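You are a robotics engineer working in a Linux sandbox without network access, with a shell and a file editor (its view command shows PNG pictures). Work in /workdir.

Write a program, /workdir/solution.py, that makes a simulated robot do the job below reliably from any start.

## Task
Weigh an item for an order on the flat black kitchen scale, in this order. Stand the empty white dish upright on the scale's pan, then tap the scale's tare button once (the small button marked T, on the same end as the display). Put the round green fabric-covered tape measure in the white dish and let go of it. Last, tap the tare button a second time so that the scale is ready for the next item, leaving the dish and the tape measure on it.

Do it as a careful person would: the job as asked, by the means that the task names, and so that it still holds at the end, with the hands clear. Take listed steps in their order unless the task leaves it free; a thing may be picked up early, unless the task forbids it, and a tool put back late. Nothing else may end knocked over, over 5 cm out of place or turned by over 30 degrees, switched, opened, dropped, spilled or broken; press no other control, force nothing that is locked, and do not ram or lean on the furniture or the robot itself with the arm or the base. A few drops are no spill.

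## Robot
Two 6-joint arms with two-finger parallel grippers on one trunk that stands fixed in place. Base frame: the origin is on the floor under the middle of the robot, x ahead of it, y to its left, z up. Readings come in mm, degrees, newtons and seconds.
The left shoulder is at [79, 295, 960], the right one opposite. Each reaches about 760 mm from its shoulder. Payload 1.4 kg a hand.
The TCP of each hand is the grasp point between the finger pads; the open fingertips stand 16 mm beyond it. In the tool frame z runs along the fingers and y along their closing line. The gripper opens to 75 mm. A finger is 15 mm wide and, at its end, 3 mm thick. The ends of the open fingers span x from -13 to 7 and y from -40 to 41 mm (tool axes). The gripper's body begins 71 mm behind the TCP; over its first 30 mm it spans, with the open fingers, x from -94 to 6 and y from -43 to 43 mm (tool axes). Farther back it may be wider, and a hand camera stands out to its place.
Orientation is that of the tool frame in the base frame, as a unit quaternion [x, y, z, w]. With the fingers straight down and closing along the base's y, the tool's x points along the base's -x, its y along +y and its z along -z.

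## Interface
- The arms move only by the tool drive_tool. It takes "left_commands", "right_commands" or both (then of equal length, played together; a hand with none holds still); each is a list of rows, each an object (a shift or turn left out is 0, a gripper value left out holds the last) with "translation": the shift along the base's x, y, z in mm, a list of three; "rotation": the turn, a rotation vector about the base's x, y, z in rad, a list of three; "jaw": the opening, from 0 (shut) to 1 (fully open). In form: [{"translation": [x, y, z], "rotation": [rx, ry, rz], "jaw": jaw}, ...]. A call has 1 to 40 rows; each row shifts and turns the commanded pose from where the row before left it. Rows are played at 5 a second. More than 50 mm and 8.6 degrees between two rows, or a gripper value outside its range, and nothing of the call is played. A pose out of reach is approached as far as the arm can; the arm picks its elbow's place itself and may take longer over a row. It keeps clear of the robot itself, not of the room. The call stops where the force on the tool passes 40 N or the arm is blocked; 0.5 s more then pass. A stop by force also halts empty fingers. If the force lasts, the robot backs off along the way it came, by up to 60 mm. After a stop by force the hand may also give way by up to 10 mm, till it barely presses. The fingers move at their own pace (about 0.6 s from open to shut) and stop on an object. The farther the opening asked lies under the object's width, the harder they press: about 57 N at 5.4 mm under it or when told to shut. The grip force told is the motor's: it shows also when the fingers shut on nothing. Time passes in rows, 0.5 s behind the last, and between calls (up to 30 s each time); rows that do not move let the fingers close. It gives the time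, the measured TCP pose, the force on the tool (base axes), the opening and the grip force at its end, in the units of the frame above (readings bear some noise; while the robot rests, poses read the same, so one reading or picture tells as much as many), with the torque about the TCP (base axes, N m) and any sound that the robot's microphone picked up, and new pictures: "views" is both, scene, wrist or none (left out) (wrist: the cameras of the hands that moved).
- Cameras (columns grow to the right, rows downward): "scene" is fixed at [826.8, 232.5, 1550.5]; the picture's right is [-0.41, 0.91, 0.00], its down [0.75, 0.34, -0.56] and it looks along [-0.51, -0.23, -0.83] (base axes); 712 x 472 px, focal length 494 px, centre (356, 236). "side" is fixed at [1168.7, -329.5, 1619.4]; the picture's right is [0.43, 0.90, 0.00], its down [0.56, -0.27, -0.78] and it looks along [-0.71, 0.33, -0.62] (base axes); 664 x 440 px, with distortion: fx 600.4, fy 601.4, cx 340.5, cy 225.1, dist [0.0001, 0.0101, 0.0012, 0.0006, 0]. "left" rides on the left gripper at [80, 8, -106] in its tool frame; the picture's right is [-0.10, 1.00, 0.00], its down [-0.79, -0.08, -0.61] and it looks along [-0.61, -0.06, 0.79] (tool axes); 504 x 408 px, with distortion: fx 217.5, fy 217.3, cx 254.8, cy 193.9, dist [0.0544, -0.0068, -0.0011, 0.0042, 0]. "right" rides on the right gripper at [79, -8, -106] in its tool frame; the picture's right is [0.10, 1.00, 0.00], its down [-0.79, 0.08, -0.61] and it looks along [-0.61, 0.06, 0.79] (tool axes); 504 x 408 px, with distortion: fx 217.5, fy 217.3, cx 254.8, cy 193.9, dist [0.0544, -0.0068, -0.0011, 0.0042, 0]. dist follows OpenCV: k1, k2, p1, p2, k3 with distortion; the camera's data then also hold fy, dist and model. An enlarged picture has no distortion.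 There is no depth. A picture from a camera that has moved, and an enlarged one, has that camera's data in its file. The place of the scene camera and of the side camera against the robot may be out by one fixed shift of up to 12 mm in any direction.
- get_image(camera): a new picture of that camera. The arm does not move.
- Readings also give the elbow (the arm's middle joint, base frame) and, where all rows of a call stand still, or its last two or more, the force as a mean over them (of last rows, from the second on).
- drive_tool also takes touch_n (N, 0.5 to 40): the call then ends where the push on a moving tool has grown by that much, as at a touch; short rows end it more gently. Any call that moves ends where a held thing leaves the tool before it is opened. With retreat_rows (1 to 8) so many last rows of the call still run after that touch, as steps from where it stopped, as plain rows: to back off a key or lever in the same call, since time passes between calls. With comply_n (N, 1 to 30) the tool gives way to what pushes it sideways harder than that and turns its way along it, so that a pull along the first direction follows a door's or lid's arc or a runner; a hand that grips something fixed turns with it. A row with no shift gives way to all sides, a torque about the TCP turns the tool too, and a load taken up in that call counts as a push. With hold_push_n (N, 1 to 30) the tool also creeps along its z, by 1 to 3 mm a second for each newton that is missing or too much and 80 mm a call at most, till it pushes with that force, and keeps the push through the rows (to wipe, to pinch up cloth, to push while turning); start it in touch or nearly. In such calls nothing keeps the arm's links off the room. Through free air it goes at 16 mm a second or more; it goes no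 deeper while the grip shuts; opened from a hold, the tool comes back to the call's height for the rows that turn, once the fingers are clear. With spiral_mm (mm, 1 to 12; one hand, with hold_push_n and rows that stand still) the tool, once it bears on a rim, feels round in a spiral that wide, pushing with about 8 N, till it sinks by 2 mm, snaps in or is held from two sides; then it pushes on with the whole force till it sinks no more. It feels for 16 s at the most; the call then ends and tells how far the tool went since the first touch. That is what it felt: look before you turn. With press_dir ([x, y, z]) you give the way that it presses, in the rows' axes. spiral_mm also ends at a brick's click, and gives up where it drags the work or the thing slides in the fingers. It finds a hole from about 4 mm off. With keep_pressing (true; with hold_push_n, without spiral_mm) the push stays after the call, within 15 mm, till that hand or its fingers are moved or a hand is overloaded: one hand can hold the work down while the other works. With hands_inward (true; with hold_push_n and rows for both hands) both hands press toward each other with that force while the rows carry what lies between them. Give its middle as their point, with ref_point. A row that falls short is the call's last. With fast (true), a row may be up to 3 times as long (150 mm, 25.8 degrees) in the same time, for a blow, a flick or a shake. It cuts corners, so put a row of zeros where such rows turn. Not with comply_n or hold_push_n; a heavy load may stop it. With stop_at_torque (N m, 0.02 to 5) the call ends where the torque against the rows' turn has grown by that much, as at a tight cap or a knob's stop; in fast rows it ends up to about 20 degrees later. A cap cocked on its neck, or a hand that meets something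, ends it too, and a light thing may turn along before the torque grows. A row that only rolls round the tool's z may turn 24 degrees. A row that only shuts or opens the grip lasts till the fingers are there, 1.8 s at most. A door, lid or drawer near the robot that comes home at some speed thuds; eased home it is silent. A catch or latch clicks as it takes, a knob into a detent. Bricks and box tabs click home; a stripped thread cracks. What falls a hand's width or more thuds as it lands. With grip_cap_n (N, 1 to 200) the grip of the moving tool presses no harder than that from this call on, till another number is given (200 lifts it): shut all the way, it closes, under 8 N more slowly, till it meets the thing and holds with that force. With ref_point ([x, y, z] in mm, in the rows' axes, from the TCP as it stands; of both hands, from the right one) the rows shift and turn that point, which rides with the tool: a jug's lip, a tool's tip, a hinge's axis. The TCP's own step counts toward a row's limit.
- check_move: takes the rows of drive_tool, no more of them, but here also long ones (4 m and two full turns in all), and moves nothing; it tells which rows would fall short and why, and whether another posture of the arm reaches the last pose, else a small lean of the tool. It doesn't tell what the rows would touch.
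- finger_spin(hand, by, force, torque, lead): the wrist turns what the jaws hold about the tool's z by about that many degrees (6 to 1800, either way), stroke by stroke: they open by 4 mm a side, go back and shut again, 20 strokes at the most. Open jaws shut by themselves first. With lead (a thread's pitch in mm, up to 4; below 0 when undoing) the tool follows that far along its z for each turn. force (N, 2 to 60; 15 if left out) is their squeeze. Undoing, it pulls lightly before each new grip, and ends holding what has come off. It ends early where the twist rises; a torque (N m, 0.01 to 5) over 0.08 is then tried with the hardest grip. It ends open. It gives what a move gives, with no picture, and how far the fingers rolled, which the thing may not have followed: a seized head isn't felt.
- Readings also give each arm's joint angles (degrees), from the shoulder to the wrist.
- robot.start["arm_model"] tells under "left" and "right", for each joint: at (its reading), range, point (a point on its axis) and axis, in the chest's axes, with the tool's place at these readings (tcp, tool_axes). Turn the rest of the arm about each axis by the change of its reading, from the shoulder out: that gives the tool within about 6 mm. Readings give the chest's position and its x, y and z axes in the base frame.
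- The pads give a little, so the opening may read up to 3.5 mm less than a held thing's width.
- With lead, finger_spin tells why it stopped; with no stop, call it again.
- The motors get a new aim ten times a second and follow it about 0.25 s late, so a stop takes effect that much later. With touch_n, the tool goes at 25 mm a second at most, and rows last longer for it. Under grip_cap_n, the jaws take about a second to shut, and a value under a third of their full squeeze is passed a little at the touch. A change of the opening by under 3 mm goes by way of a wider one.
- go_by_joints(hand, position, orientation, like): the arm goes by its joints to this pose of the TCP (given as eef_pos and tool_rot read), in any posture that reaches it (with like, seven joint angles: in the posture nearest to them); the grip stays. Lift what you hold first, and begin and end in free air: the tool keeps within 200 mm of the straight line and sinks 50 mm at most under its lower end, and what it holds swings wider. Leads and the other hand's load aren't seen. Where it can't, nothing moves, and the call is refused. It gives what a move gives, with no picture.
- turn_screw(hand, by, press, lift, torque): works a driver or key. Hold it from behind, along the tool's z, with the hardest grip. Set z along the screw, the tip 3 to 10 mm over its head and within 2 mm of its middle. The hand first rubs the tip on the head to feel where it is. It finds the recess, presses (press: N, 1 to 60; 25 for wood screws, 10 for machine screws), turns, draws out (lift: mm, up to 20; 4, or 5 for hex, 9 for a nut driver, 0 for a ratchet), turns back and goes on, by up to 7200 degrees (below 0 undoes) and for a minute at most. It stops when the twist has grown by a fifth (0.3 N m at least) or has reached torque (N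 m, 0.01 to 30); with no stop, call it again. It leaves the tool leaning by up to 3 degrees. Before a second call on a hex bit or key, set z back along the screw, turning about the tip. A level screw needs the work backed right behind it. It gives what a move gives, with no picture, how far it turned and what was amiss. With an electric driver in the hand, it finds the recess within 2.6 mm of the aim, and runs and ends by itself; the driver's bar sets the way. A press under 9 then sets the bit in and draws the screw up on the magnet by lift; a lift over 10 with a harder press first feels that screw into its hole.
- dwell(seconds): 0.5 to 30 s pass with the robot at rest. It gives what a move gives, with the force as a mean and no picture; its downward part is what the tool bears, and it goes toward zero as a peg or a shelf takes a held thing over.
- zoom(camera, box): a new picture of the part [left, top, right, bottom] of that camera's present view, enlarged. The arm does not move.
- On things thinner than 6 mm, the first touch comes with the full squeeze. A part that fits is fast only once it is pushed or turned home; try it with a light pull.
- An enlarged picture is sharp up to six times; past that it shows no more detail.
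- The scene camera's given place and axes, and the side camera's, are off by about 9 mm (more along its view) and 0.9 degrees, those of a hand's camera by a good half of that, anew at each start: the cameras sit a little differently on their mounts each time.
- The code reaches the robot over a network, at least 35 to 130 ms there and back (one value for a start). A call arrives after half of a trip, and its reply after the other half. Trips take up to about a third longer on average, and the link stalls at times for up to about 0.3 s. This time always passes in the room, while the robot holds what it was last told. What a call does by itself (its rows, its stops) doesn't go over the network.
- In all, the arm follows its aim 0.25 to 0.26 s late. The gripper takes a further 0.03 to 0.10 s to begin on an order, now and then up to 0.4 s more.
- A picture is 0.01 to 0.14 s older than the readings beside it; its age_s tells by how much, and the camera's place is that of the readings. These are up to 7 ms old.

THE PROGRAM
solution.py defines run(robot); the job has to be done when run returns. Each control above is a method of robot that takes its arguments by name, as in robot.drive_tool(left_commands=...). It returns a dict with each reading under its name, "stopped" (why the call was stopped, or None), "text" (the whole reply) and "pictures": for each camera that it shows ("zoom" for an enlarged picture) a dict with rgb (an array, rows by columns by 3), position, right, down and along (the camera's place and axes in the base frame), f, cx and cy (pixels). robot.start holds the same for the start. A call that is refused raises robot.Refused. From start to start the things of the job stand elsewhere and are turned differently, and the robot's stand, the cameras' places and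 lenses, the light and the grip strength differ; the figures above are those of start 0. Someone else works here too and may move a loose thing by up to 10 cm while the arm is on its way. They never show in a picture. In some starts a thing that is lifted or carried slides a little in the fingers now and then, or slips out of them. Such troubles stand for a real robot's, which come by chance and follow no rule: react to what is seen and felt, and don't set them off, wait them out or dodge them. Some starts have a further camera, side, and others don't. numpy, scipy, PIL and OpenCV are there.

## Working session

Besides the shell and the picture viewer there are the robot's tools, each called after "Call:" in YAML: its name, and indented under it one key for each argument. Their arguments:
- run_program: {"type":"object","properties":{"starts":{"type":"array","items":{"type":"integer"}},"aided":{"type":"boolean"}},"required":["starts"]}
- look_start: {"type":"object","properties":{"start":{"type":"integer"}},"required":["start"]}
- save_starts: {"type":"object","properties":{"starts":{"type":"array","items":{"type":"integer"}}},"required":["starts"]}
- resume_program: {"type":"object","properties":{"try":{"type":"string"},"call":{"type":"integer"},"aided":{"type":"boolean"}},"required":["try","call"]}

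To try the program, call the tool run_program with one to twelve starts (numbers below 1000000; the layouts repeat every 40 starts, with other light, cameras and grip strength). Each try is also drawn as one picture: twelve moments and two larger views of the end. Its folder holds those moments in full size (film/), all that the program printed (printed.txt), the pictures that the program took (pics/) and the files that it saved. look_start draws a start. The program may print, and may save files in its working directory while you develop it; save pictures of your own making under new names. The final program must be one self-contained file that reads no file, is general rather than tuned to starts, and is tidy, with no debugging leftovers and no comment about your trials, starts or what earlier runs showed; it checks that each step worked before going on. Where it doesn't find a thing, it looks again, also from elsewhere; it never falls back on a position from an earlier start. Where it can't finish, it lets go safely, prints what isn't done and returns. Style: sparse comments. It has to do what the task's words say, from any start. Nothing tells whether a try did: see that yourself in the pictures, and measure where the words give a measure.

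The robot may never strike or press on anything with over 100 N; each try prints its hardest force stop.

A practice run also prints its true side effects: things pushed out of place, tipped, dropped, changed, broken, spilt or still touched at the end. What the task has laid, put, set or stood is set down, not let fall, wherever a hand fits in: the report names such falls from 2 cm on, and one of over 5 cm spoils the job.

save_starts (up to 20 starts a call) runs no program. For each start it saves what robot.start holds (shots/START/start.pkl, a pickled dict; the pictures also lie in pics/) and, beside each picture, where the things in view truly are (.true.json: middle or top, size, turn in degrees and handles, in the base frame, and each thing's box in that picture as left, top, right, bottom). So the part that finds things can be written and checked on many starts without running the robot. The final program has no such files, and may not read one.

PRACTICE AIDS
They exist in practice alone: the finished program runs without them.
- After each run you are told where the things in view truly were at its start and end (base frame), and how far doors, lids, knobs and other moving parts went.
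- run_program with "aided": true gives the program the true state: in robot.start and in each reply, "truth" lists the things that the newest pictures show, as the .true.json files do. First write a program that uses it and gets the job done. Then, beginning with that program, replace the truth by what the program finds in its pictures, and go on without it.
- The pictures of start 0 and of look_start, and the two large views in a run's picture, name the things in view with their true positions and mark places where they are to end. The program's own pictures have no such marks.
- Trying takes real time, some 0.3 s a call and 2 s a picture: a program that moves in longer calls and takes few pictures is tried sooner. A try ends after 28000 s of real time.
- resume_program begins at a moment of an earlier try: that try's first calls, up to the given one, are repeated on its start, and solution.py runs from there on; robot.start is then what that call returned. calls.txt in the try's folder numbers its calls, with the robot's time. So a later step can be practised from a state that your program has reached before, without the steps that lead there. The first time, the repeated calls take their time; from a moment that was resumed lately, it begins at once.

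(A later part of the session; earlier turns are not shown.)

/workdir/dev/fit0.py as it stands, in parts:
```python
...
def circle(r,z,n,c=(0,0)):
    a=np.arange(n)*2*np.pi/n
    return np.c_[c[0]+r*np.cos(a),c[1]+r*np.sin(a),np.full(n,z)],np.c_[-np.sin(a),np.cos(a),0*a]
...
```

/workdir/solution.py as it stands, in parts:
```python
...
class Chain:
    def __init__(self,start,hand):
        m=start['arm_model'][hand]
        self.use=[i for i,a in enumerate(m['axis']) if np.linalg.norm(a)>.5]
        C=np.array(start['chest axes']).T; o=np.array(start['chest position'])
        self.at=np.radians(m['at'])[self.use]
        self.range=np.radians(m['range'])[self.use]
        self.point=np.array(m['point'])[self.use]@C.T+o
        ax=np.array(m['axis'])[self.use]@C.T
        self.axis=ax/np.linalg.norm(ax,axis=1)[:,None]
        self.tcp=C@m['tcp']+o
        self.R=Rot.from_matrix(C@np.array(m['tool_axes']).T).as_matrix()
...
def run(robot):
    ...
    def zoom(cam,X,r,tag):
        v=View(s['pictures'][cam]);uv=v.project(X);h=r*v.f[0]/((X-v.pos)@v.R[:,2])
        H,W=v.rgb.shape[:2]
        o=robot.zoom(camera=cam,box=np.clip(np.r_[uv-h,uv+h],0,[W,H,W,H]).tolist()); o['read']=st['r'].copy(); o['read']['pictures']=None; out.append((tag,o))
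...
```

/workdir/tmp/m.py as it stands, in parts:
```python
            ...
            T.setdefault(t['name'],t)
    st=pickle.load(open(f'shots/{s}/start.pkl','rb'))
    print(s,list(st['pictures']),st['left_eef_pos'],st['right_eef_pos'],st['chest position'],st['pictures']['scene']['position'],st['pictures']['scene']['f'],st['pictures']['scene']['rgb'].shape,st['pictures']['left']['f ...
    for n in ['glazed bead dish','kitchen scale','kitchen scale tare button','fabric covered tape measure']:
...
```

View /workdir/tmp/a.png

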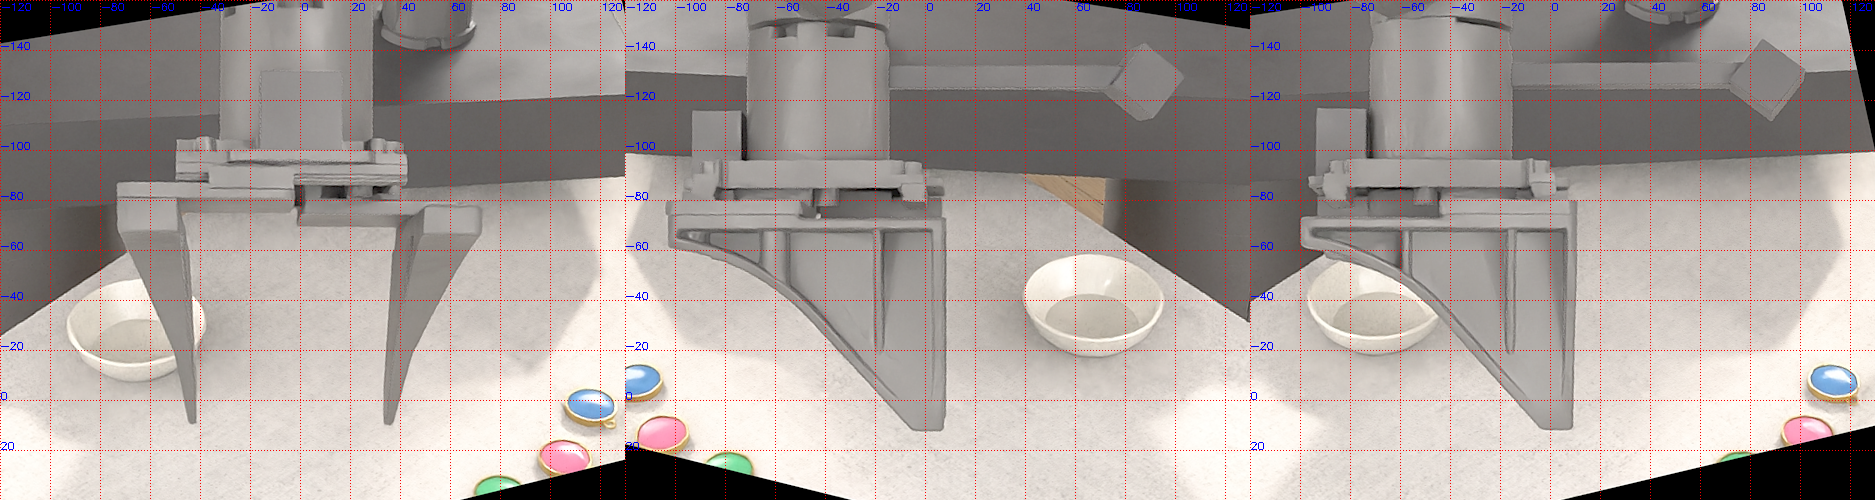

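```bash
cd /workdir
cat > dev/p1.py <<'E'
"""Dish on the scale, tare, tape measure into the dish, tare again. Lengths are in mm."""
import cv2
import numpy as np
from scipy.ndimage import map_coordinates
from scipy.spatial.transform import Rotation

SCALE_SIZE = (170, 220, 18)
DISPLAY_SIZE = (62, 26)
DISPLAY = np.array([0, -86, 0.3])
BUTTON = np.array([55, -86, 3.0])
BUTTON_RADIUS = 9
PAN = np.array([0, 18, 0.0])
DISH_RADIUS, DISH_HEIGHT, DISH_WALL, DISH_SLOPE = 42, 25, 2.7, 28
FLOOR_RADIUS, FLOOR_HEIGHT = 28, 5.5
DISH_PROFILE = [(27, 0), (33.5, 9), (38.5, 17), (DISH_RADIUS, DISH_HEIGHT)]
TAPE_RADIUS, TAPE_HALF, TAB_REACH = 30, 12, 45
TAPE_PROFILE = [(r, s * z) for r, z in [(30, 4), (28, 8.5), (23, 11.5), (10, 12)] for s in (-1, 1)]
VASE_LIP_RADIUS, VASE_HEIGHT = 10, 55

# Sections of a finger in the tool frame: z, least x, greatest x, inner y, outer y.
FINGER = np.array([[16, -6, 6.5, 0, 3], [0, -19.5, 6.5, 0, 5.7], [-16, -33, 6.5, 0.7, 9.5],
                   [-38, -56, 6.5, 1.5, 19], [-55, -94, 6.5, 2.5, 29], [-71, -94, 6.5, 3, 33]])
UP = np.array([0, 0, 1.0])


def unit(v):
    return v / np.linalg.norm(v, axis=-1, keepdims=True)


def rot(vector):
    return Rotation.from_rotvec(vector).as_matrix()


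def yaw(degrees):
    return rot(UP * np.radians(degrees))


def heading(degrees):
    return yaw(degrees)[:, 0]


def bearing(v):
    return np.degrees(np.arctan2(v[1], v[0]))


def attitude(azimuth, lean, roll=0):
    """Fingers down, rolled about themselves, then swung up by lean toward azimuth."""
    return yaw(azimuth) @ rot([0, -np.radians(lean), 0]) @ yaw(roll) @ np.diag([-1.0, 1, -1])


class Pose:
    def __init__(self, p=(0, 0, 0), R=np.eye(3)):
        self.p, self.R = np.array(p, float), R

    def __call__(self, points):
        return np.asarray(points, float) @ self.R.T + self.p

    def __mul__(self, other):
        return Pose(self(other.p), self.R @ other.R)

    def __add__(self, shift):
        return Pose(self.p + shift, self.R)

    def __sub__(self, other):
        return np.r_[self.p - other.p, Rotation.from_matrix(self.R @ other.R.T).as_rotvec()]

    def inverse(self):
        return Pose(-self.p @ self.R, self.R.T)

    def nudged(self, twist):
        return Pose(self.p + twist[:3], rot(twist[3:]) @ self.R)

    @property
    def tilt(self):
        return np.degrees(np.arccos(np.clip(self.R[2, 2], -1, 1)))


# Shapes give their visible edges, as rows of a point and a tangent, for an eye in their frame.

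def ring(radius, centre, count):
    a = np.arange(count) * 2 * np.pi / count
    out = np.c_[np.cos(a), np.sin(a), 0 * a]
    return np.c_[centre + radius * out, np.cross(UP, out)]


def along(corners, count):
    corners = np.asarray(corners, float)
    sides = np.diff(corners, axis=0)
    ends = np.r_[0, np.cumsum(np.linalg.norm(sides, axis=1))]
    at = (np.arange(count) + 0.5) * ends[-1] / count
    side = np.searchsorted(ends, at) - 1
    tangents = unit(sides[side])
    return np.c_[corners[side] + (at - ends[side])[:, None] * tangents, tangents]


def rectangle(width, length, radius=0.01):
    out = ring(1, 0, 64)[1::2, :3]
    corners = np.sign(out) * [width / 2 - radius, length / 2 - radius, 0] + radius * out
    return np.vstack([corners, corners[0]])


def lathe(profile):
    return np.vstack([ring(r, z * UP, 72)[:, :3] for r, z in profile])


def outline(body, eye, count):
    ahead = unit(body.mean(0) - eye)
    across = np.linalg.svd(ahead[None])[2][1:]
    flat = (body - eye) @ across.T / ((body - eye) @ ahead)[:, None]
    hull = cv2.convexHull(np.float32(1000 * flat), returnPoints=False)[:, 0]
    return along(body[np.r_[hull, hull[0]]], count)


def scale_edges(eye):
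    plate = rectangle(*SCALE_SIZE[:2], 18)
    button = lathe([(BUTTON_RADIUS, -0.5), (BUTTON_RADIUS, -3)]) + BUTTON
    return np.vstack([outline(np.vstack([plate - UP, plate - 4 * UP]), eye, 90),
                      along(rectangle(*DISPLAY_SIZE) + DISPLAY, 44), outline(button, eye, 16)])


def dish_edges(eye):
    mouth = DISH_RADIUS - DISH_WALL
    edges = [outline(lathe(DISH_PROFILE), eye, 72)]
    if eye[2] - DISH_HEIGHT > 0.15 * np.linalg.norm(eye):
        floor = ring(FLOOR_RADIUS, FLOOR_HEIGHT * UP, 40)
        sight = eye - floor[:, :3]
        at_rim = floor[:, :2] + sight[:, :2] * (DISH_HEIGHT - FLOOR_HEIGHT) / sight[:, 2:]
        edges += [ring(mouth, DISH_HEIGHT * UP, 30), floor[np.hypot(*at_rim.T) < mouth - 1]]
    return np.vstack(edges)


def tape_edges(eye):
    return outline(lathe(TAPE_PROFILE), eye, 80)


def fingertip_edges(width):
    z, low, high, inner, outer = FINGER[:2].T
    line = np.vstack([np.c_[high, outer, z][::-1], [high[0], 0, z[0]], np.c_[low, inner, z]])
    return np.vstack([along((line + [0, width / 2, 0]) * [1, s, 1], 40) for s in (-1, 1)])


def block(xs, ys, zs):
    return np.array([[x, y, z] for x in xs for y in ys for z in zs], float)


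def hand_parts(width):
    """Convex pieces of the fingers and of the gripper's body."""
    parts = [block((-94, 6), (-43, 43), (-71, -95))]
    for side in (-1, 1):
        cuts = [block(f[1:3], side * (width / 2 + f[3:]), f[:1]) for f in FINGER]
        parts += [np.vstack(pair) for pair in zip(cuts, cuts[1:])]
    return parts


def blur(image, sigma):
    return cv2.GaussianBlur(image, (0, 0), sigma).reshape(image.shape)


def disc(radius):
    return cv2.getStructuringElement(cv2.MORPH_ELLIPSE, (2 * int(round(radius)) + 1,) * 2)


def shades(rgb, px_per_mm=None):
    return np.log(np.float32(rgb) + 25)


def teal(rgb):
    r, g, b = np.moveaxis(blur(np.float32(rgb), 0.7) + 6, -1, 0)
    green = np.clip(((g - r) / (g + r) - 0.1) / 0.12, 0, 1)
    return green * np.clip(((b - r) / np.maximum(g - r, 1) - 0.25) / 0.15, 0, 1)


def fabric(rgb, px_per_mm):
    """The green cover as one patch, without its flowers and its pull tab."""
    mask = cv2.morphologyEx(teal(rgb), cv2.MORPH_CLOSE, disc(2 * px_per_mm))
    return 0.3 * cv2.morphologyEx(mask, cv2.MORPH_OPEN, disc(6 * px_per_mm))[..., None]


def edge_field(layers, sigma):
    """Direction of the edge at each pixel, as a complex number of twice its angle."""
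    smooth = blur(layers, sigma)
    slope = sigma * (np.gradient(smooth, axis=1) + 1j * np.gradient(smooth, axis=0))
    square = (slope ** 2).mean(2)
    parts = blur(np.float32(np.dstack([square.real, square.imag, (abs(slope) ** 2).mean(2)])), sigma)
    return (parts[..., 0] + 1j * parts[..., 1]) / (parts[..., 2] + 0.012 ** 2)


class View:
    def __init__(self, picture):
        self.rgb = np.asarray(picture["rgb"])
        self.size = np.array(self.rgb.shape[1::-1])
        axes = np.column_stack([picture[k] for k in ("right", "down", "along")])
        self.pose = Pose(picture["position"], Rotation.from_matrix(axes).as_matrix())
        self.f = np.array([picture["f"], picture.get("fy", picture["f"])], float)
        self.centre = np.array([picture["cx"], picture["cy"]]) - 0.5
        self.dist = picture.get("dist", np.zeros(5))
        self.open = np.ones(self.rgb.shape[:2], np.uint8)

    def pixels(self, points):
        """Pixels of points that are given in the camera's frame."""
        x, y = np.moveaxis(points[..., :2] / np.maximum(points[..., 2:], 1), -1, 0)
        k1, k2, p1, p2, k3 = self.dist
        r = np.minimum(x * x + y * y, 4)
        gain = 1 + r * (k1 + r * (k2 + r * k3)) + np.clip(2 * (p1 * y + p2 * x), -0.1, 0.1)
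        return np.stack([x * gain + p2 * r, y * gain + p1 * r], -1) * self.f + self.centre

    def cover(self, parts):
        for part in parts:
            hull = cv2.convexHull(np.int32(np.clip(self.pixels(part), -9999, 9999)))
            cv2.fillConvexPoly(self.open, hull, 0)
        self.open = cv2.erode(self.open, disc(0.012 * self.f[0]))

    def shows(self, pixels):
        x, y = np.moveaxis(np.clip(np.rint(pixels), 0, self.size - 1).astype(int), -1, 0)
        return (self.open[y, x] > 0) & ((pixels > 2) & (pixels < self.size - 3)).all(-1)

    def sample(self, points):
        """Colours at a grid of points of the base frame, and which of them are in sight."""
        pixels = np.float32(np.clip(self.pixels(self.pose.inverse()(points)), -9999, 9999))
        rgb = cv2.remap(self.rgb, pixels, None, cv2.INTER_LINEAR, borderMode=cv2.BORDER_REPLICATE)
        return rgb, self.shows(pixels)

    def trace(self, edges, pose):
        """Pixels of a shape's edges, their normals and how they move with the shape's pose."""
        rows = edges(pose.inverse().p)
        at = self.pixels(pose(rows[:, :3]))
        tangents = unit(self.pixels(pose(rows[:, :3] + 0.01 * rows[:, 3:])) - at + 1e-12)
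        steps = np.repeat([1e-2, 1e-4], 3)
        moved = [self.pixels(pose.nudged(step)(rows[:, :3])) - at for step in np.diag(steps)]
        return at, tangents[:, ::-1] * [1, -1], np.stack(moved, -1) / steps

    def match(self, edges, paint, expected, spread):
        """Fit a shape near its expected pose in the camera's frame.

        Gives the pose, the picture's information on it and the share of edges that agree.
        """
        random = np.random.default_rng(0)
        root, weight = np.linalg.cholesky(spread), np.linalg.inv(spread)
        layers = paint(self.rgb, self.f[0] / max(expected.p[2], 60))
        pose, swarm = expected, 1.5 * random.normal(size=(12000, 6)) @ root.T
        for sigma in (4, 2.5, 1.5, 1):
            field = np.pad(edge_field(layers, sigma) * self.open, 1)
            at, normals, motion = self.trace(edges, pose)
            wanted = (normals[:, 0] - 1j * normals[:, 1]) ** 2
            for _ in range(5):
                pixels = at + np.tensordot(swarm - (pose - expected), motion, (1, 2)) + 1.5
                x, y = np.moveaxis(np.clip(pixels, 0, self.size + 1).astype(int), -1, 0)
                score = (field[y, x] @ wanted).real / len(at) - 0.003 * (swarm @ weight * swarm).sum(1)
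                best = swarm[np.argsort(-score)[:60]]
                a, b, c = best[random.integers(60, size=(3, 1000))]
                jitter = 0.01 * sigma * random.normal(size=a.shape) @ root.T
                swarm = np.vstack([best, a + random.random((1000, 1)) ** 2 * (b - c + 3 * jitter)])
            pose = expected.nudged(swarm[0])
        smooth = blur(layers, 0.8)
        for reach in (4, 3, 2.5, 2.5):
            at, normals, motion = self.trace(edges, pose)
            seen = self.shows(at)
            offset, sharp = nearest_edges(smooth, at, normals, reach)
            rows, step = np.einsum("ni,nij->nj", normals, motion), np.zeros(6)
            for _ in range(4):
                trust = (seen & sharp) / (1 + (2 * (offset - rows @ step) / reach) ** 2) ** 2 / 2
                information = rows.T @ (rows * trust[:, None])
                step = np.linalg.solve(information + weight,
                                       rows.T @ (trust * offset) - weight @ (pose - expected))
            pose = pose.nudged(step)
        agree = seen & sharp & (abs(offset - rows @ step) < 1.5)
        return pose, information, agree.sum() / max(seen.sum(), 0.5 * len(seen))


def nearest_edges(layers, at, normals, reach):
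    """How far along each normal the strongest edge lies, and whether it is a clear one."""
    across = np.arange(-reach - 1, reach + 1.01, 0.25)
    tangents = normals[:, ::-1] * [1, -1]
    grid = (at[:, None, None] + across[:, None, None] * normals[:, None, None]
            + np.arange(-4, 5, 2)[:, None] * tangents[:, None, None])
    values = np.stack([map_coordinates(layer, [grid[..., 1], grid[..., 0]], order=1, mode="nearest")
                       for layer in np.moveaxis(layers, -1, 0)], -1)
    rise = values[:, 8:] - values[:, :-8]
    strength = np.sqrt((rise.mean(2) ** 2).mean(-1))
    peak, index = strength.argmax(1), np.arange(len(at))
    noise = rise.std(2).mean(-1)[index, peak]
    sharp = (strength[index, peak] > 0.015 + 1.5 * noise) & (peak > 0) & (peak < strength.shape[1] - 1)
    return across[4:-4][peak], sharp
E
cat > dev/tools.py <<'E'
import sys,pickle,json,glob,time
sys.path.insert(0,'/workdir/dev')
import numpy as np,cv2
from PIL import Image
np.set_printoptions(precision=1,suppress=True,linewidth=200)
def draw(v,edges,pose,label='',size=480,crop=True):
    at,n,_=v.trace(edges,pose)
    lo,hi=np.clip(at.min(0)-15,0,v.size),np.clip(at.max(0)+15,0,v.size)
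    if not crop or (hi-lo).min()<20: lo,hi=np.zeros(2),v.size
    c=(lo+hi)/2;h=(hi-lo).max()/2;k=size/2/h
    M=np.array([[k,0,size/2-k*c[0]],[0,k,size/2-k*c[1]]])
    src=v.rgb.copy();src[v.open==0,2]=120
    im=cv2.warpAffine(src,M,(size,size),flags=cv2.INTER_CUBIC)
    for p in np.clip((at-c)*k+size/2,-999,9999): cv2.circle(im,(int(p[0]*16),int(p[1]*16)),18,(255,0,0),-1,cv2.LINE_AA,4)
    cv2.putText(im,label,(3,14),0,.45,(0,0,0),3);cv2.putText(im,label,(3,14),0,.45,(255,255,0),1)
    return im
def sheet(ims,cols,path='/workdir/tmp/a.png'):
    ims=list(ims)+[0*ims[0]]*(-len(ims)%cols)
    Image.fromarray(np.vstack([np.hstack(ims[i:i+cols]) for i in range(0,len(ims),cols)])).save(path)
def truth(s):
    T={}
    for f in sorted(glob.glob(f'/workdir/shots/{s}/pics/*.true.json')):
        for t in json.load(open(f))['things']: T.setdefault(t['name'],t)
    return T
E
cat > tmp/r.py <<'E'
import sys;sys.path.insert(0,'dev')
from tools import *
from p1 import *
o3=pickle.load(open('runs/003_start0/out.pkl','rb'));o2=pickle.load(open('runs/002_start13/out.pkl','rb'))
D=dict(o3)
def one(pic,edges,paint,pose,sig=(12,.02),cam=False):
    v=View(pic);e=v.pose.inverse()*pose
    t=time.time();p,I,q=v.match(edges,paint,e,np.diag(np.repeat(sig,3)**2))
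    print(q,(v.pose*p-pose)*[1,1,1,57,57,57],time.time()-t)
    return draw(v,edges,p,'%.2f'%q)
Z=lambda r:r['pictures']['zoom']
ims=[one(Z(o2[0]),dish_edges,shades,Pose([294,120,760])),one(Z(o2[4]),dish_edges,shades,Pose([294,120,760])),
one(Z(o2[1]),tape_edges,fabric,Pose([649,132,790])),one(Z(o3[2][1]),tape_edges,fabric,Pose([614,167,790])),
one(D['tapeB']['pictures']['left'],tape_edges,fabric,Pose([614,167,790])),
one(Z(o2[2]),scale_edges,shades,Pose([502,-64,778],yaw(-45))),one(Z(D['shutz']),scale_edges,shades,Pose([467,-28,778],yaw(-45)),(10,.05))]
r=D['openz']['read']
ims.append(one(Z(D['openz']),lambda e:fingertip_edges(75),shades,Pose(r['right_eef_pos'],Rotation.from_quat(r['right_tool_rot']).as_matrix()),(4,.006)))
sheet(ims,4)
E
python3 tmp/r.py
```

```text
0.616 [  7.9 -14.9   6.7   0.2  -0.1  -0.1] 0.5401451587677002
0.6744186046511628 [12.7 10.  10.   0.4 -0.2 -0. ] 0.36171627044677734
0.95 [ 10.1 -14.    8.2   2.8   1.8   0. ] 0.24792718887329102
0.925 [ 9.5  2.5 15.2  0.  -0.2  0.1] 0.25037169456481934
1.0 [  1.  -12.    1.4   1.3   1.8  -0. ] 0.18576884269714355
0.7133333333333334 [ 13.6 -19.1   6.9   0.5   0.9  -0.5] 0.43857574462890625
0.42857142857142855 [-3.7  7.   1.5 -3.7 -0.2  1.4] 0.4000537395477295
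0.9375 [-2.3  3.2  8.3 -0.3 -0.2  0.1] 0.24044036865234375
```

View /workdir/tmp/a.png

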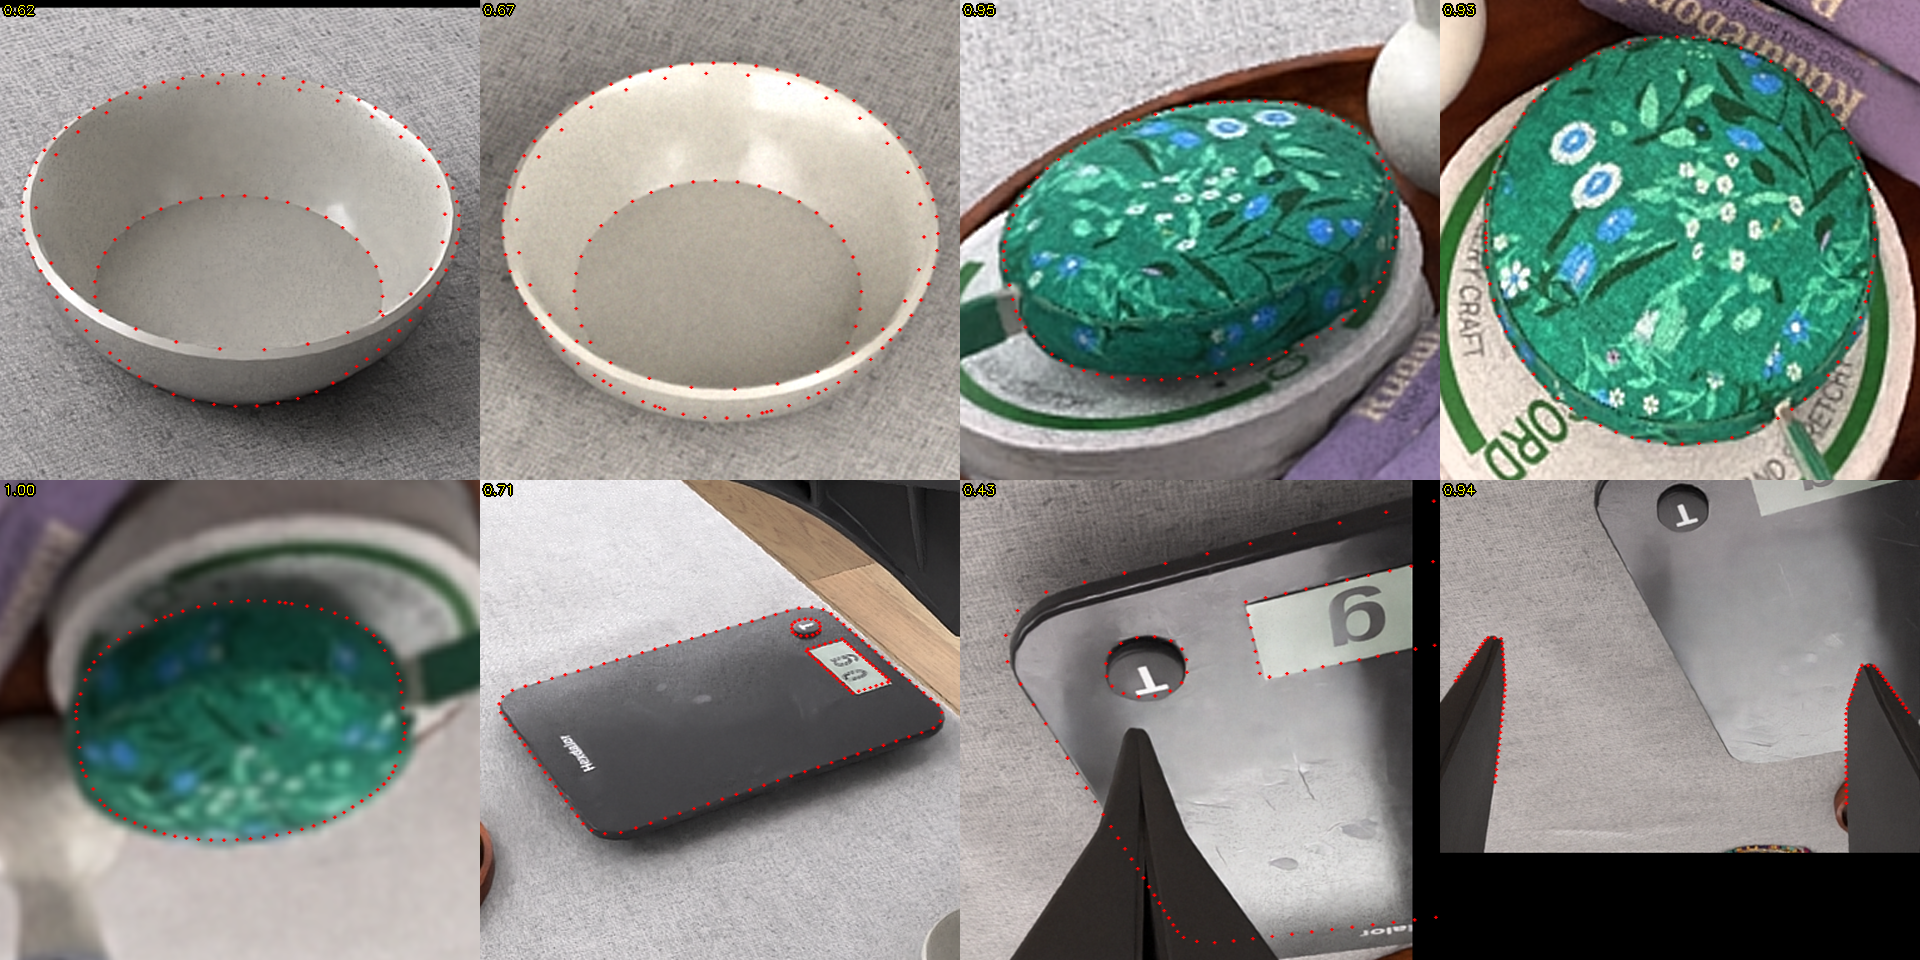

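```bash
cd /workdir && python3 - <<'E'
s=open('dev/p1.py').read()
s=s.replace("smooth = blur(layers, 0.8)\n        for reach","smooth = blur(np.float32(self.rgb) + 25, 0.8)\n        for reach")
s=s.replace("rise = values[:, 8:] - values[:, :-8]","rise = (values[:, 8:] - values[:, :-8]) / values.mean((1, 2), keepdims=True)")
open('dev/p1.py','w').write(s)
E
cat > tmp/r.py <<'E'
import sys;sys.path.insert(0,'dev')
from tools import *
from p1 import *
import p1
from scipy.optimize import least_squares
# finger offsets over starts
for h in('left','right'):
    E=[]
    for s in range(20):
        st=pickle.load(open(f'shots/{s}/start.pkl','rb'));v=View(st['pictures'][h])
        k=2.5;M=np.array([[k,0,-k*155],[0,k,-k*100]])
        v.rgb=cv2.warpAffine(v.rgb,M,(504,408),flags=cv2.INTER_CUBIC);v.f=v.f*k;v.centre=M@np.r_[v.centre,1]
        T=Pose(st[h+'_eef_pos'],Rotation.from_quat(st[h+'_tool_rot']).as_matrix());e=v.pose.inverse()*T
        p,I,q=v.match(lambda e:fingertip_edges(75),shades,e,np.diag(np.repeat((4,.003),3)**2))
        E.append(np.r_[(p-e)[:3],q])
    E=np.array(E);print(h,np.median(E,0),E.std(0),E[:,2])
# joint shape calibration
def calib(items,shape,x0,sx):
    x0=np.array(x0,float);x=x0.copy()
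    for it in range(4):
        A=np.diag(1/np.array(sx,float)**2);b=A@(x0-x);Q=[]
        for v,e,paint,sig in items:
            ed=lambda eye:shape(eye,x)
            S=np.diag(np.repeat(sig,3)**2)
            p,I,q=v.match(ed,paint,e,S);Q.append(q)
            at,n,mo=v.trace(ed,p);off,sh=nearest_edges(blur(np.float32(v.rgb)+25,.8),at,n,5 if it<2 else 3)
            J=np.einsum('ni,nij->nj',n,mo)
            K=[]
            for d in np.eye(len(x))*.01:
                a2=v.trace(lambda eye:shape(eye,x+d,x),p)[0]
                K.append(((a2-at)*n).sum(1)/.01 if len(a2)==len(at) and abs(a2-at).max()<.5 else 0*off)
            K=np.array(K).T
            w=(sh&v.shows(at))/(1+(off/(3 if it<2 else 1.2))**2)**2
            H=np.linalg.inv(J.T@(J*w[:,None])+np.linalg.inv(S));C=K.T@(J*w[:,None])
            A+=K.T@(K*w[:,None])-C@H@C.T;b+=K.T@(w*off)-C@H@(J.T@(w*off)-np.linalg.inv(S)@(p-e))
        x=x+np.linalg.solve(A,b);print(np.round(x,2).tolist(),np.round(Q,2).tolist())
    print('sd',np.sqrt(np.diag(np.linalg.inv(A))).round(2).tolist())
o3=pickle.load(open('runs/003_start0/out.pkl','rb'));o2=pickle.load(open('runs/002_start13/out.pkl','rb'));D=dict(o3)
def item(r,pose,paint=shades,cam='zoom',sig=(12,.02),hand=None):
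    v=View(r['pictures'][cam])
    if hand:
        r=r.get('read',r);T=v.pose.inverse()*Pose(r[hand+'_eef_pos'],Rotation.from_quat(r[hand+'_tool_rot']).as_matrix());v.cover([T(p) for p in hand_parts(r[hand+'_width'])]);sig=(10,.05)
    return v,v.pose.inverse()*pose,paint,sig
def sc(eye,x,ref=None):
    plate=rectangle(170,220,x[0]);button=lathe([(x[6],-.5),(x[6],-3)])+[x[7],x[5],3]
    return np.vstack([outline(np.vstack([plate-x[1]*UP,plate-x[2]*UP]),eye,90),along(rectangle(x[3],x[4])+[x[8],x[5],x[9]],44),outline(button,eye,16)])
A,B=Pose([467,-28,778],yaw(-45)),Pose([502,-64,778],yaw(-45))
calib([item(o2[2],B),item(o2[6],B),item(o3[3][1],A),item(o3[6][1],A),item(D['shutz'],A,hand='right'),item(D['openz'],A,hand='right')]+[item(D[k],A,cam='right',hand='right') for k in('btn120','btn50','btn50b','btn50c')]+[item(D[k],A,cam='left',hand='left') for k in('pan70','pan160','dish110','tapeA')],sc,[20,1,6,62,26,-86,9,55,0,.3],[2,1,2,1,1,1,.5,1,.5,.3])
def di(eye,x,ref=None):
    r=x if ref is None else ref
    floor=ring(x[0],x[1]*UP,40);fr=ring(r[0],r[1]*UP,40);sight=eye-fr[:,:3];a=fr[:,:2]+sight[:,:2]*(25-r[1])/sight[:,2:]
    return np.vstack([outline(lathe([(x[2],0),(42,x[3]),(x[4],25)]),eye,72),ring(x[5],25*UP,30),floor[np.hypot(*a.T)<38]])
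A,B=Pose([348,176,760]),Pose([294,120,760])
calib([item(o2[0],B),item(o2[4],B),item(o2[2],B),item(o3[1][1],A),item(o3[4][1],A)]+[item(D[k],A,cam='left',hand='left') for k in('a','dish50','dish110','dish80b')],di,[28,5.5,28,24,41.5,39.5],[1,1,2,1,.5,1])
def ta(eye,x,ref=None): return outline(lathe([(r,s*z) for r,z in[(30,x[0]),(28,x[1]),(23,x[2]),(10,x[3])] for s in(-1,1)]),eye,80)
A,B=Pose([614,167,790]),Pose([649,132,790])
calib([item(o2[1],B,fabric),item(o2[5],B,fabric),item(o3[2][1],A,fabric),item(o3[5][1],A,fabric),item(D['tapeBz'],A,fabric,hand='left'),item(D['tapeB'],A,fabric,'left',hand='left')],ta,[4,8.5,11.5,12],[1,1,.6,.3])
E
python3 tmp/r.py; sed -n '/^def calib/,/^o3=/p' tmp/r.py | head -n -1 > dev/calib.py
```

```text
left [-0.6  3.1 -1.7  0.8] [2.5 2.9 6.2 0.1] [ -3.1  -5.6  -1.9   4.   -2.8  -2.8  -1.7  -0.5   3.2 -13.7  -1.3   9.9  11.1   6.7  -1.6  -3.9  -6.8   6.6  -9.9   4.9]
right [ 0.2  2.  -4.6  0.9] [4.2 4.  4.7 0.1] [ -5.   -6.6  -4.8 -10.5  -5.3  -4.5  -7.1 -10.7  -1.6   1.9   5.1   2.3 -10.6  -4.8  -5.1   3.8  -3.3   1.4   2.4  -3.2]
[20.47, 1.05, 5.31, 61.02, 24.83, -86.33, 8.8, 55.0, 0.04, 0.6] [0.76, 0.98, 0.95, 0.94, 0.57, 0.83, 0.94, 0.83, 0.78, 0.75, 0.81, 0.85, 0.66, 0.7]
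[20.63, 0.85, 4.94, 60.75, 24.61, -86.35, 8.82, 55.07, 0.04, 0.79] [0.79, 0.99, 0.97, 0.97, 0.67, 0.81, 0.93, 0.88, 0.49, 0.83, 0.81, 0.85, 0.66, 0.61]
[20.82, 0.79, 4.88, 60.64, 24.55, -86.3, 8.77, 55.04, -0.0, 0.83] [0.79, 0.99, 0.97, 0.97, 0.63, 0.91, 0.93, 0.89, 0.46, 0.83, 0.79, 0.85, 0.67, 0.62]
[20.77, 0.73, 4.91, 60.62, 24.51, -86.32, 8.73, 55.06, -0.01, 0.82] [0.8, 0.99, 0.97, 0.95, 0.61, 0.91, 0.93, 0.9, 0.54, 0.85, 0.81, 0.85, 0.67, 0.62]
sd [0.33, 0.25, 0.27, 0.19, 0.1, 0.13, 0.08, 0.15, 0.14, 0.16]
[28.12, 4.31, 28.62, 23.45, 41.15, 40.56] [0.64, 0.7, 0.55, 0.76, 0.55, 0.76, 0.74, 0.76, 0.57]
[28.15, 4.13, 28.72, 23.2, 41.12, 40.97] [0.67, 0.84, 0.67, 0.86, 0.77, 0.82, 0.78, 0.82, 0.6]
[28.14, 4.07, 28.62, 23.07, 41.06, 40.95] [0.7, 0.82, 0.72, 0.86, 0.78, 0.85, 0.83, 0.84, 0.63]
[28.14, 4.01, 28.53, 23.04, 41.02, 40.93] [0.73, 0.8, 0.74, 0.86, 0.8, 0.87, 0.83, 0.84, 0.61]
sd [0.05, 0.13, 0.11, 0.14, 0.09, 0.06]
[3.76, 8.19, 10.93, 12.0] [0.59, 0.79, 0.81, 0.81, 0.77, 0.81]
[3.72, 8.07, 10.94, 12.0] [0.54, 0.8, 0.84, 0.82, 0.78, 0.84]
[3.79, 7.85, 10.94, 12.0] [0.55, 0.8, 0.84, 0.82, 0.82, 0.84]
[3.89, 7.88, 10.95, 12.0] [0.55, 0.78, 0.84, 0.84, 0.81, 0.8]
sd [0.28, 0.21, 0.34, 0.3]
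```

```bash
cd /workdir && python3 - <<'E'
s=open('dev/p1.py').read()
s=s.replace("DISPLAY_SIZE = (62, 26)","DISPLAY_SIZE = (60.6, 24.5)").replace("[0, -86, 0.3]","[0, -86.3, 0.8]").replace("[55, -86, 3.0]","[55, -86.3, 3.0]").replace("BUTTON_RADIUS = 9","BUTTON_RADIUS = 8.8")
s=s.replace("DISH_RADIUS, DISH_HEIGHT, DISH_WALL, DISH_SLOPE = 42, 25, 2.7, 28","DISH_RADIUS, DISH_HEIGHT, DISH_SLOPE = 41, 25, 30").replace("= 28, 5.5","= 28.1, 4")
s=s.replace("[(27, 0), (33.5, 9), (38.5, 17), (DISH_RADIUS, DISH_HEIGHT)]","[(28.5, 0), (42, 23), (DISH_RADIUS, DISH_HEIGHT)]")
s=s.replace("[(30, 4), (28, 8.5), (23, 11.5), (10, 12)]","[(30, 4), (28, 8), (23, 11), (10, 12)]")
s=s.replace("SCALE_SIZE[:2], 18)","SCALE_SIZE[:2], 20.5)").replace("[plate - UP, plate - 4 * UP]","[plate - 0.7 * UP, plate - 5 * UP]")
s=s.replace("    mouth = DISH_RADIUS - DISH_WALL\n","").replace("edges += [ring(mouth, DISH_HEIGHT * UP, 30), floor[np.hypot(*at_rim.T) < mouth - 1]]","edges += [ring(DISH_RADIUS, DISH_HEIGHT * UP, 24), floor[np.hypot(*at_rim.T) < DISH_RADIUS - 3]]")
s=s.replace("[[16, -6, 6.5, 0, 3], [0, -19.5, 6.5, 0, 5.7], [-16, -33, 6.5, 0.7, 9.5],\n                   [-38, -56, 6.5, 1.5, 19], [-55, -94, 6.5, 2.5, 29], [-71, -94, 6.5, 3, 33]]","[[12.5, -6, 6.5, 0, 3], [-3.5, -19.5, 6.5, 0, 5.7], [-20, -33, 6.5, 0.7, 9.5],\n                   [-42, -56, 6.5, 1.5, 19], [-58, -94, 6.5, 2.5, 29], [-75, -94, 6.5, 3, 33]]")
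open('dev/p1.py','w').write(s)
E
cat > dev/p2.py <<'E'


def floor_grid(centre, half, step):
    x, y = (np.arange(-h, h + step / 2, step) for h in half)
    return np.stack(np.broadcast_arrays(x, y[:, None], 0.0), -1) + centre


def correlate(image, kernel):
    return cv2.filter2D(np.float32(image), -1, np.float32(kernel), borderType=cv2.BORDER_CONSTANT)


def mean_within(image, radius):
    return correlate(image, disc(radius) / disc(radius).sum())


def edge_votes(field, rows, step):
    spots = np.rint(rows[:, :2] / step).astype(int)
    half = abs(spots).max()
    kernel = np.zeros((2 * half + 1,) * 2, complex)
    np.add.at(kernel, tuple((spots + half).T[::-1]), (rows[:, 4] - 1j * rows[:, 3]) ** 2 / len(rows))
    return correlate(field.real, kernel.real) + correlate(field.imag, kernel.imag)


def scale_map(rgb, seen, step):
    field = edge_field(shades(rgb), 1.2) * seen
    rows, turns = scale_edges(1000 * UP), np.arange(0, 360, 4)
    votes = np.array([edge_votes(field, (rows.reshape(-1, 3) @ yaw(t).T).reshape(-1, 6), step)
                      for t in turns])
    return votes.max(0), turns[votes.argmax(0)]


def dish_map(rgb, seen, step):
    layers = blur(shades(rgb), 0.8)
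    votes = edge_votes(edge_field(layers, 0.7) * seen, ring(DISH_RADIUS + 1, 0, 60), step)
    light = layers.mean(2)
    tint = layers - light[..., None]
    bright = seen & (light > np.median(light[seen]))
    colour = np.linalg.norm(tint - np.median(tint[bright], axis=0), axis=2)
    inside = 0.8 * DISH_RADIUS / step
    level = mean_within(light, inside)
    uneven = np.sqrt(abs(mean_within(light ** 2, inside) - level ** 2))
    dark = np.maximum(np.median(light[bright]) - level - 0.5, 0)
    return votes - 1.5 * mean_within(colour, inside) - uneven - dark, 0 * votes


def tape_map(rgb, seen, step):
    green = teal(rgb) * seen
    core, wide = mean_within(green, TAPE_RADIUS / step), mean_within(green, 2 * TAPE_RADIUS / step)
    return 1.5 * core - 2 * wide, 0 * core


SHAPES = {"scale": (scale_edges, shades, scale_map),
          "dish": (dish_edges, shades, dish_map),
          "tape": (tape_edges, fabric, tape_map)}


def candidates(view, name, height, count=2):
    """Likely places of a thing, best first, from a plan of the work area at the given height."""
    step = 3
    grid = floor_grid([480, 50, height], (400, 500), step)
    rgb, seen = view.sample(grid)
    if seen.mean() < 0.02:
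        return []
    score, turns = SHAPES[name][2](rgb, seen, step)
    found = []
    for _ in range(count):
        best = np.unravel_index(score.argmax(), score.shape)
        if score[best] > 0.12:
            found.append((score[best], Pose(grid[best], yaw(turns[best]))))
        score[np.linalg.norm(grid - grid[best], axis=2) < 50] = 0
    return found
E
cat > tmp/r.py <<'E'
import sys;sys.path.insert(0,'dev')
from tools import *
exec(open('dev/p1.py').read()+open('dev/p2.py').read())
for s in range(20):
    st=pickle.load(open(f'shots/{s}/start.pkl','rb'));T=truth(s)
    tr={'scale':np.array(T['kitchen scale pan']['top'])-[12.7,12.7,0],'dish':np.array(T['glazed bead dish']['centre'])+[0,0,10],'tape':np.array(T['fabric covered tape measure']['centre'])}
    line=f'{s:2d}'
    for n in tr:
        line+=' | '+n
        for c in('scene','side','left'):
            v=View(st['pictures'][c])
            if c=='left':
                M=v.pose.inverse()*Pose(st[c+'_eef_pos'],Rotation.from_quat(st[c+'_tool_rot']).as_matrix());v.cover([M(p) for p in hand_parts(75)])
            f=candidates(v,n,tr[n][2])
            line+=' ['+' '.join(('%.0f'%(100*a))+('*' if np.linalg.norm(p.p-tr[n])<50 and (n!='scale' or abs(bearing(p.R[:,0])+45)<9) else '') for a,p in f)+']'
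    print(line)
E
time python3 tmp/r.py
```

```text
 0 | scale [87* 42] [86* 47] [56* 38] | dish [62* 53] [71* 45] [64* 27] | tape [92*] [90*] [87*]
 1 | scale [86* 47] [84* 47] [56* 38] | dish [67* 37] [62* 42] [64* 33] | tape [93*] [90*] [83*]
 2 | scale [85* 43] [85* 42] [66* 40] | dish [63* 51] [65* 35] [56* 36] | tape [93* 13] [81* 18] [91*]
 3 | scale [84* 41] [85* 42] [71* 41] | dish [70* 54] [57* 41] [62* 44] | tape [93*] [89*] [91* 12]
 4 | scale [86* 48] [77* 39] [64* 39] | dish [72* 43] [66* 48] [36 35] | tape [85* 13] [90* 12] [91* 13]
 5 | scale [86* 48] [84* 42] [62* 40] | dish [69* 54] [64* 55] [57* 35] | tape [89*] [92*] [93*]
 6 | scale [86* 48] [86* 41] [51 41*] | dish [73* 51] [65* 57] [68* 49] | tape [89*] [92*] [79*]
 7 | scale [85* 40] [85* 49] [55* 34] | dish [63* 51] [57* 43] [64* 33] | tape [93*] [90*] [74*]
 8 | scale [87* 44] [86* 40] [61* 39] | dish [69* 37] [56* 32] [58* 49] | tape [83*] [90*] [85*]
 9 | scale [86* 45] [84* 40] [66* 39] | dish [71* 40] [54* 31] [62* 43] | tape [89*] [90*] [91*]
10 | scale [71* 44] [86* 48] [70* 37] | dish [53* 34] [58* 41] [32 28] | tape [85* 16] [90*] [87* 13]
11 | scale [87* 44] [85* 38] [60* 40] | dish [40 39] [55* 45] [54* 26] | tape [90*] [91*] [90*]
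12 | scale [85* 43] [87* 47] [59* 38] | dish [74* 35] [70* 50] [48* 28] | tape [89*] [92*] [81*]
13 | scale [79* 43] [86* 48] [67* 40] | dish [61* 25] [70* 49] [62* 31] | tape [81*] [91*] [91*]
14 | scale [85* 45] [87* 47] [47 43] | dish [62* 47] [62* 41] [62* 34] | tape [83* 12] [92* 12] [69* 13]
15 | scale [86* 43] [79* 46] [59* 40] | dish [63* 62] [47* 28] [49* 42] | tape [86*] [86*] [89* 13]
16 | scale [86* 37] [87* 48] [64* 43] | dish [62* 46] [68* 38] [59* 32] | tape [93*] [91*] [91* 13]
17 | scale [86* 45] [86* 48] [65* 46] | dish [53 53*] [54 51*] [49* 27] | tape [90*] [92*] [90*]
18 | scale [86* 47] [86* 46] [47* 35] | dish [74* 43] [57* 34] [63* 61] | tape [93*] [88*] [90*]
19 | scale [82* 40] [86* 50] [58* 37] | dish [59* 52] [62* 43] [50* 50] | tape [92* 13] [90*] [89*]
real	0m59.257s
user	0m56.823s
sys	0m2.555s
```

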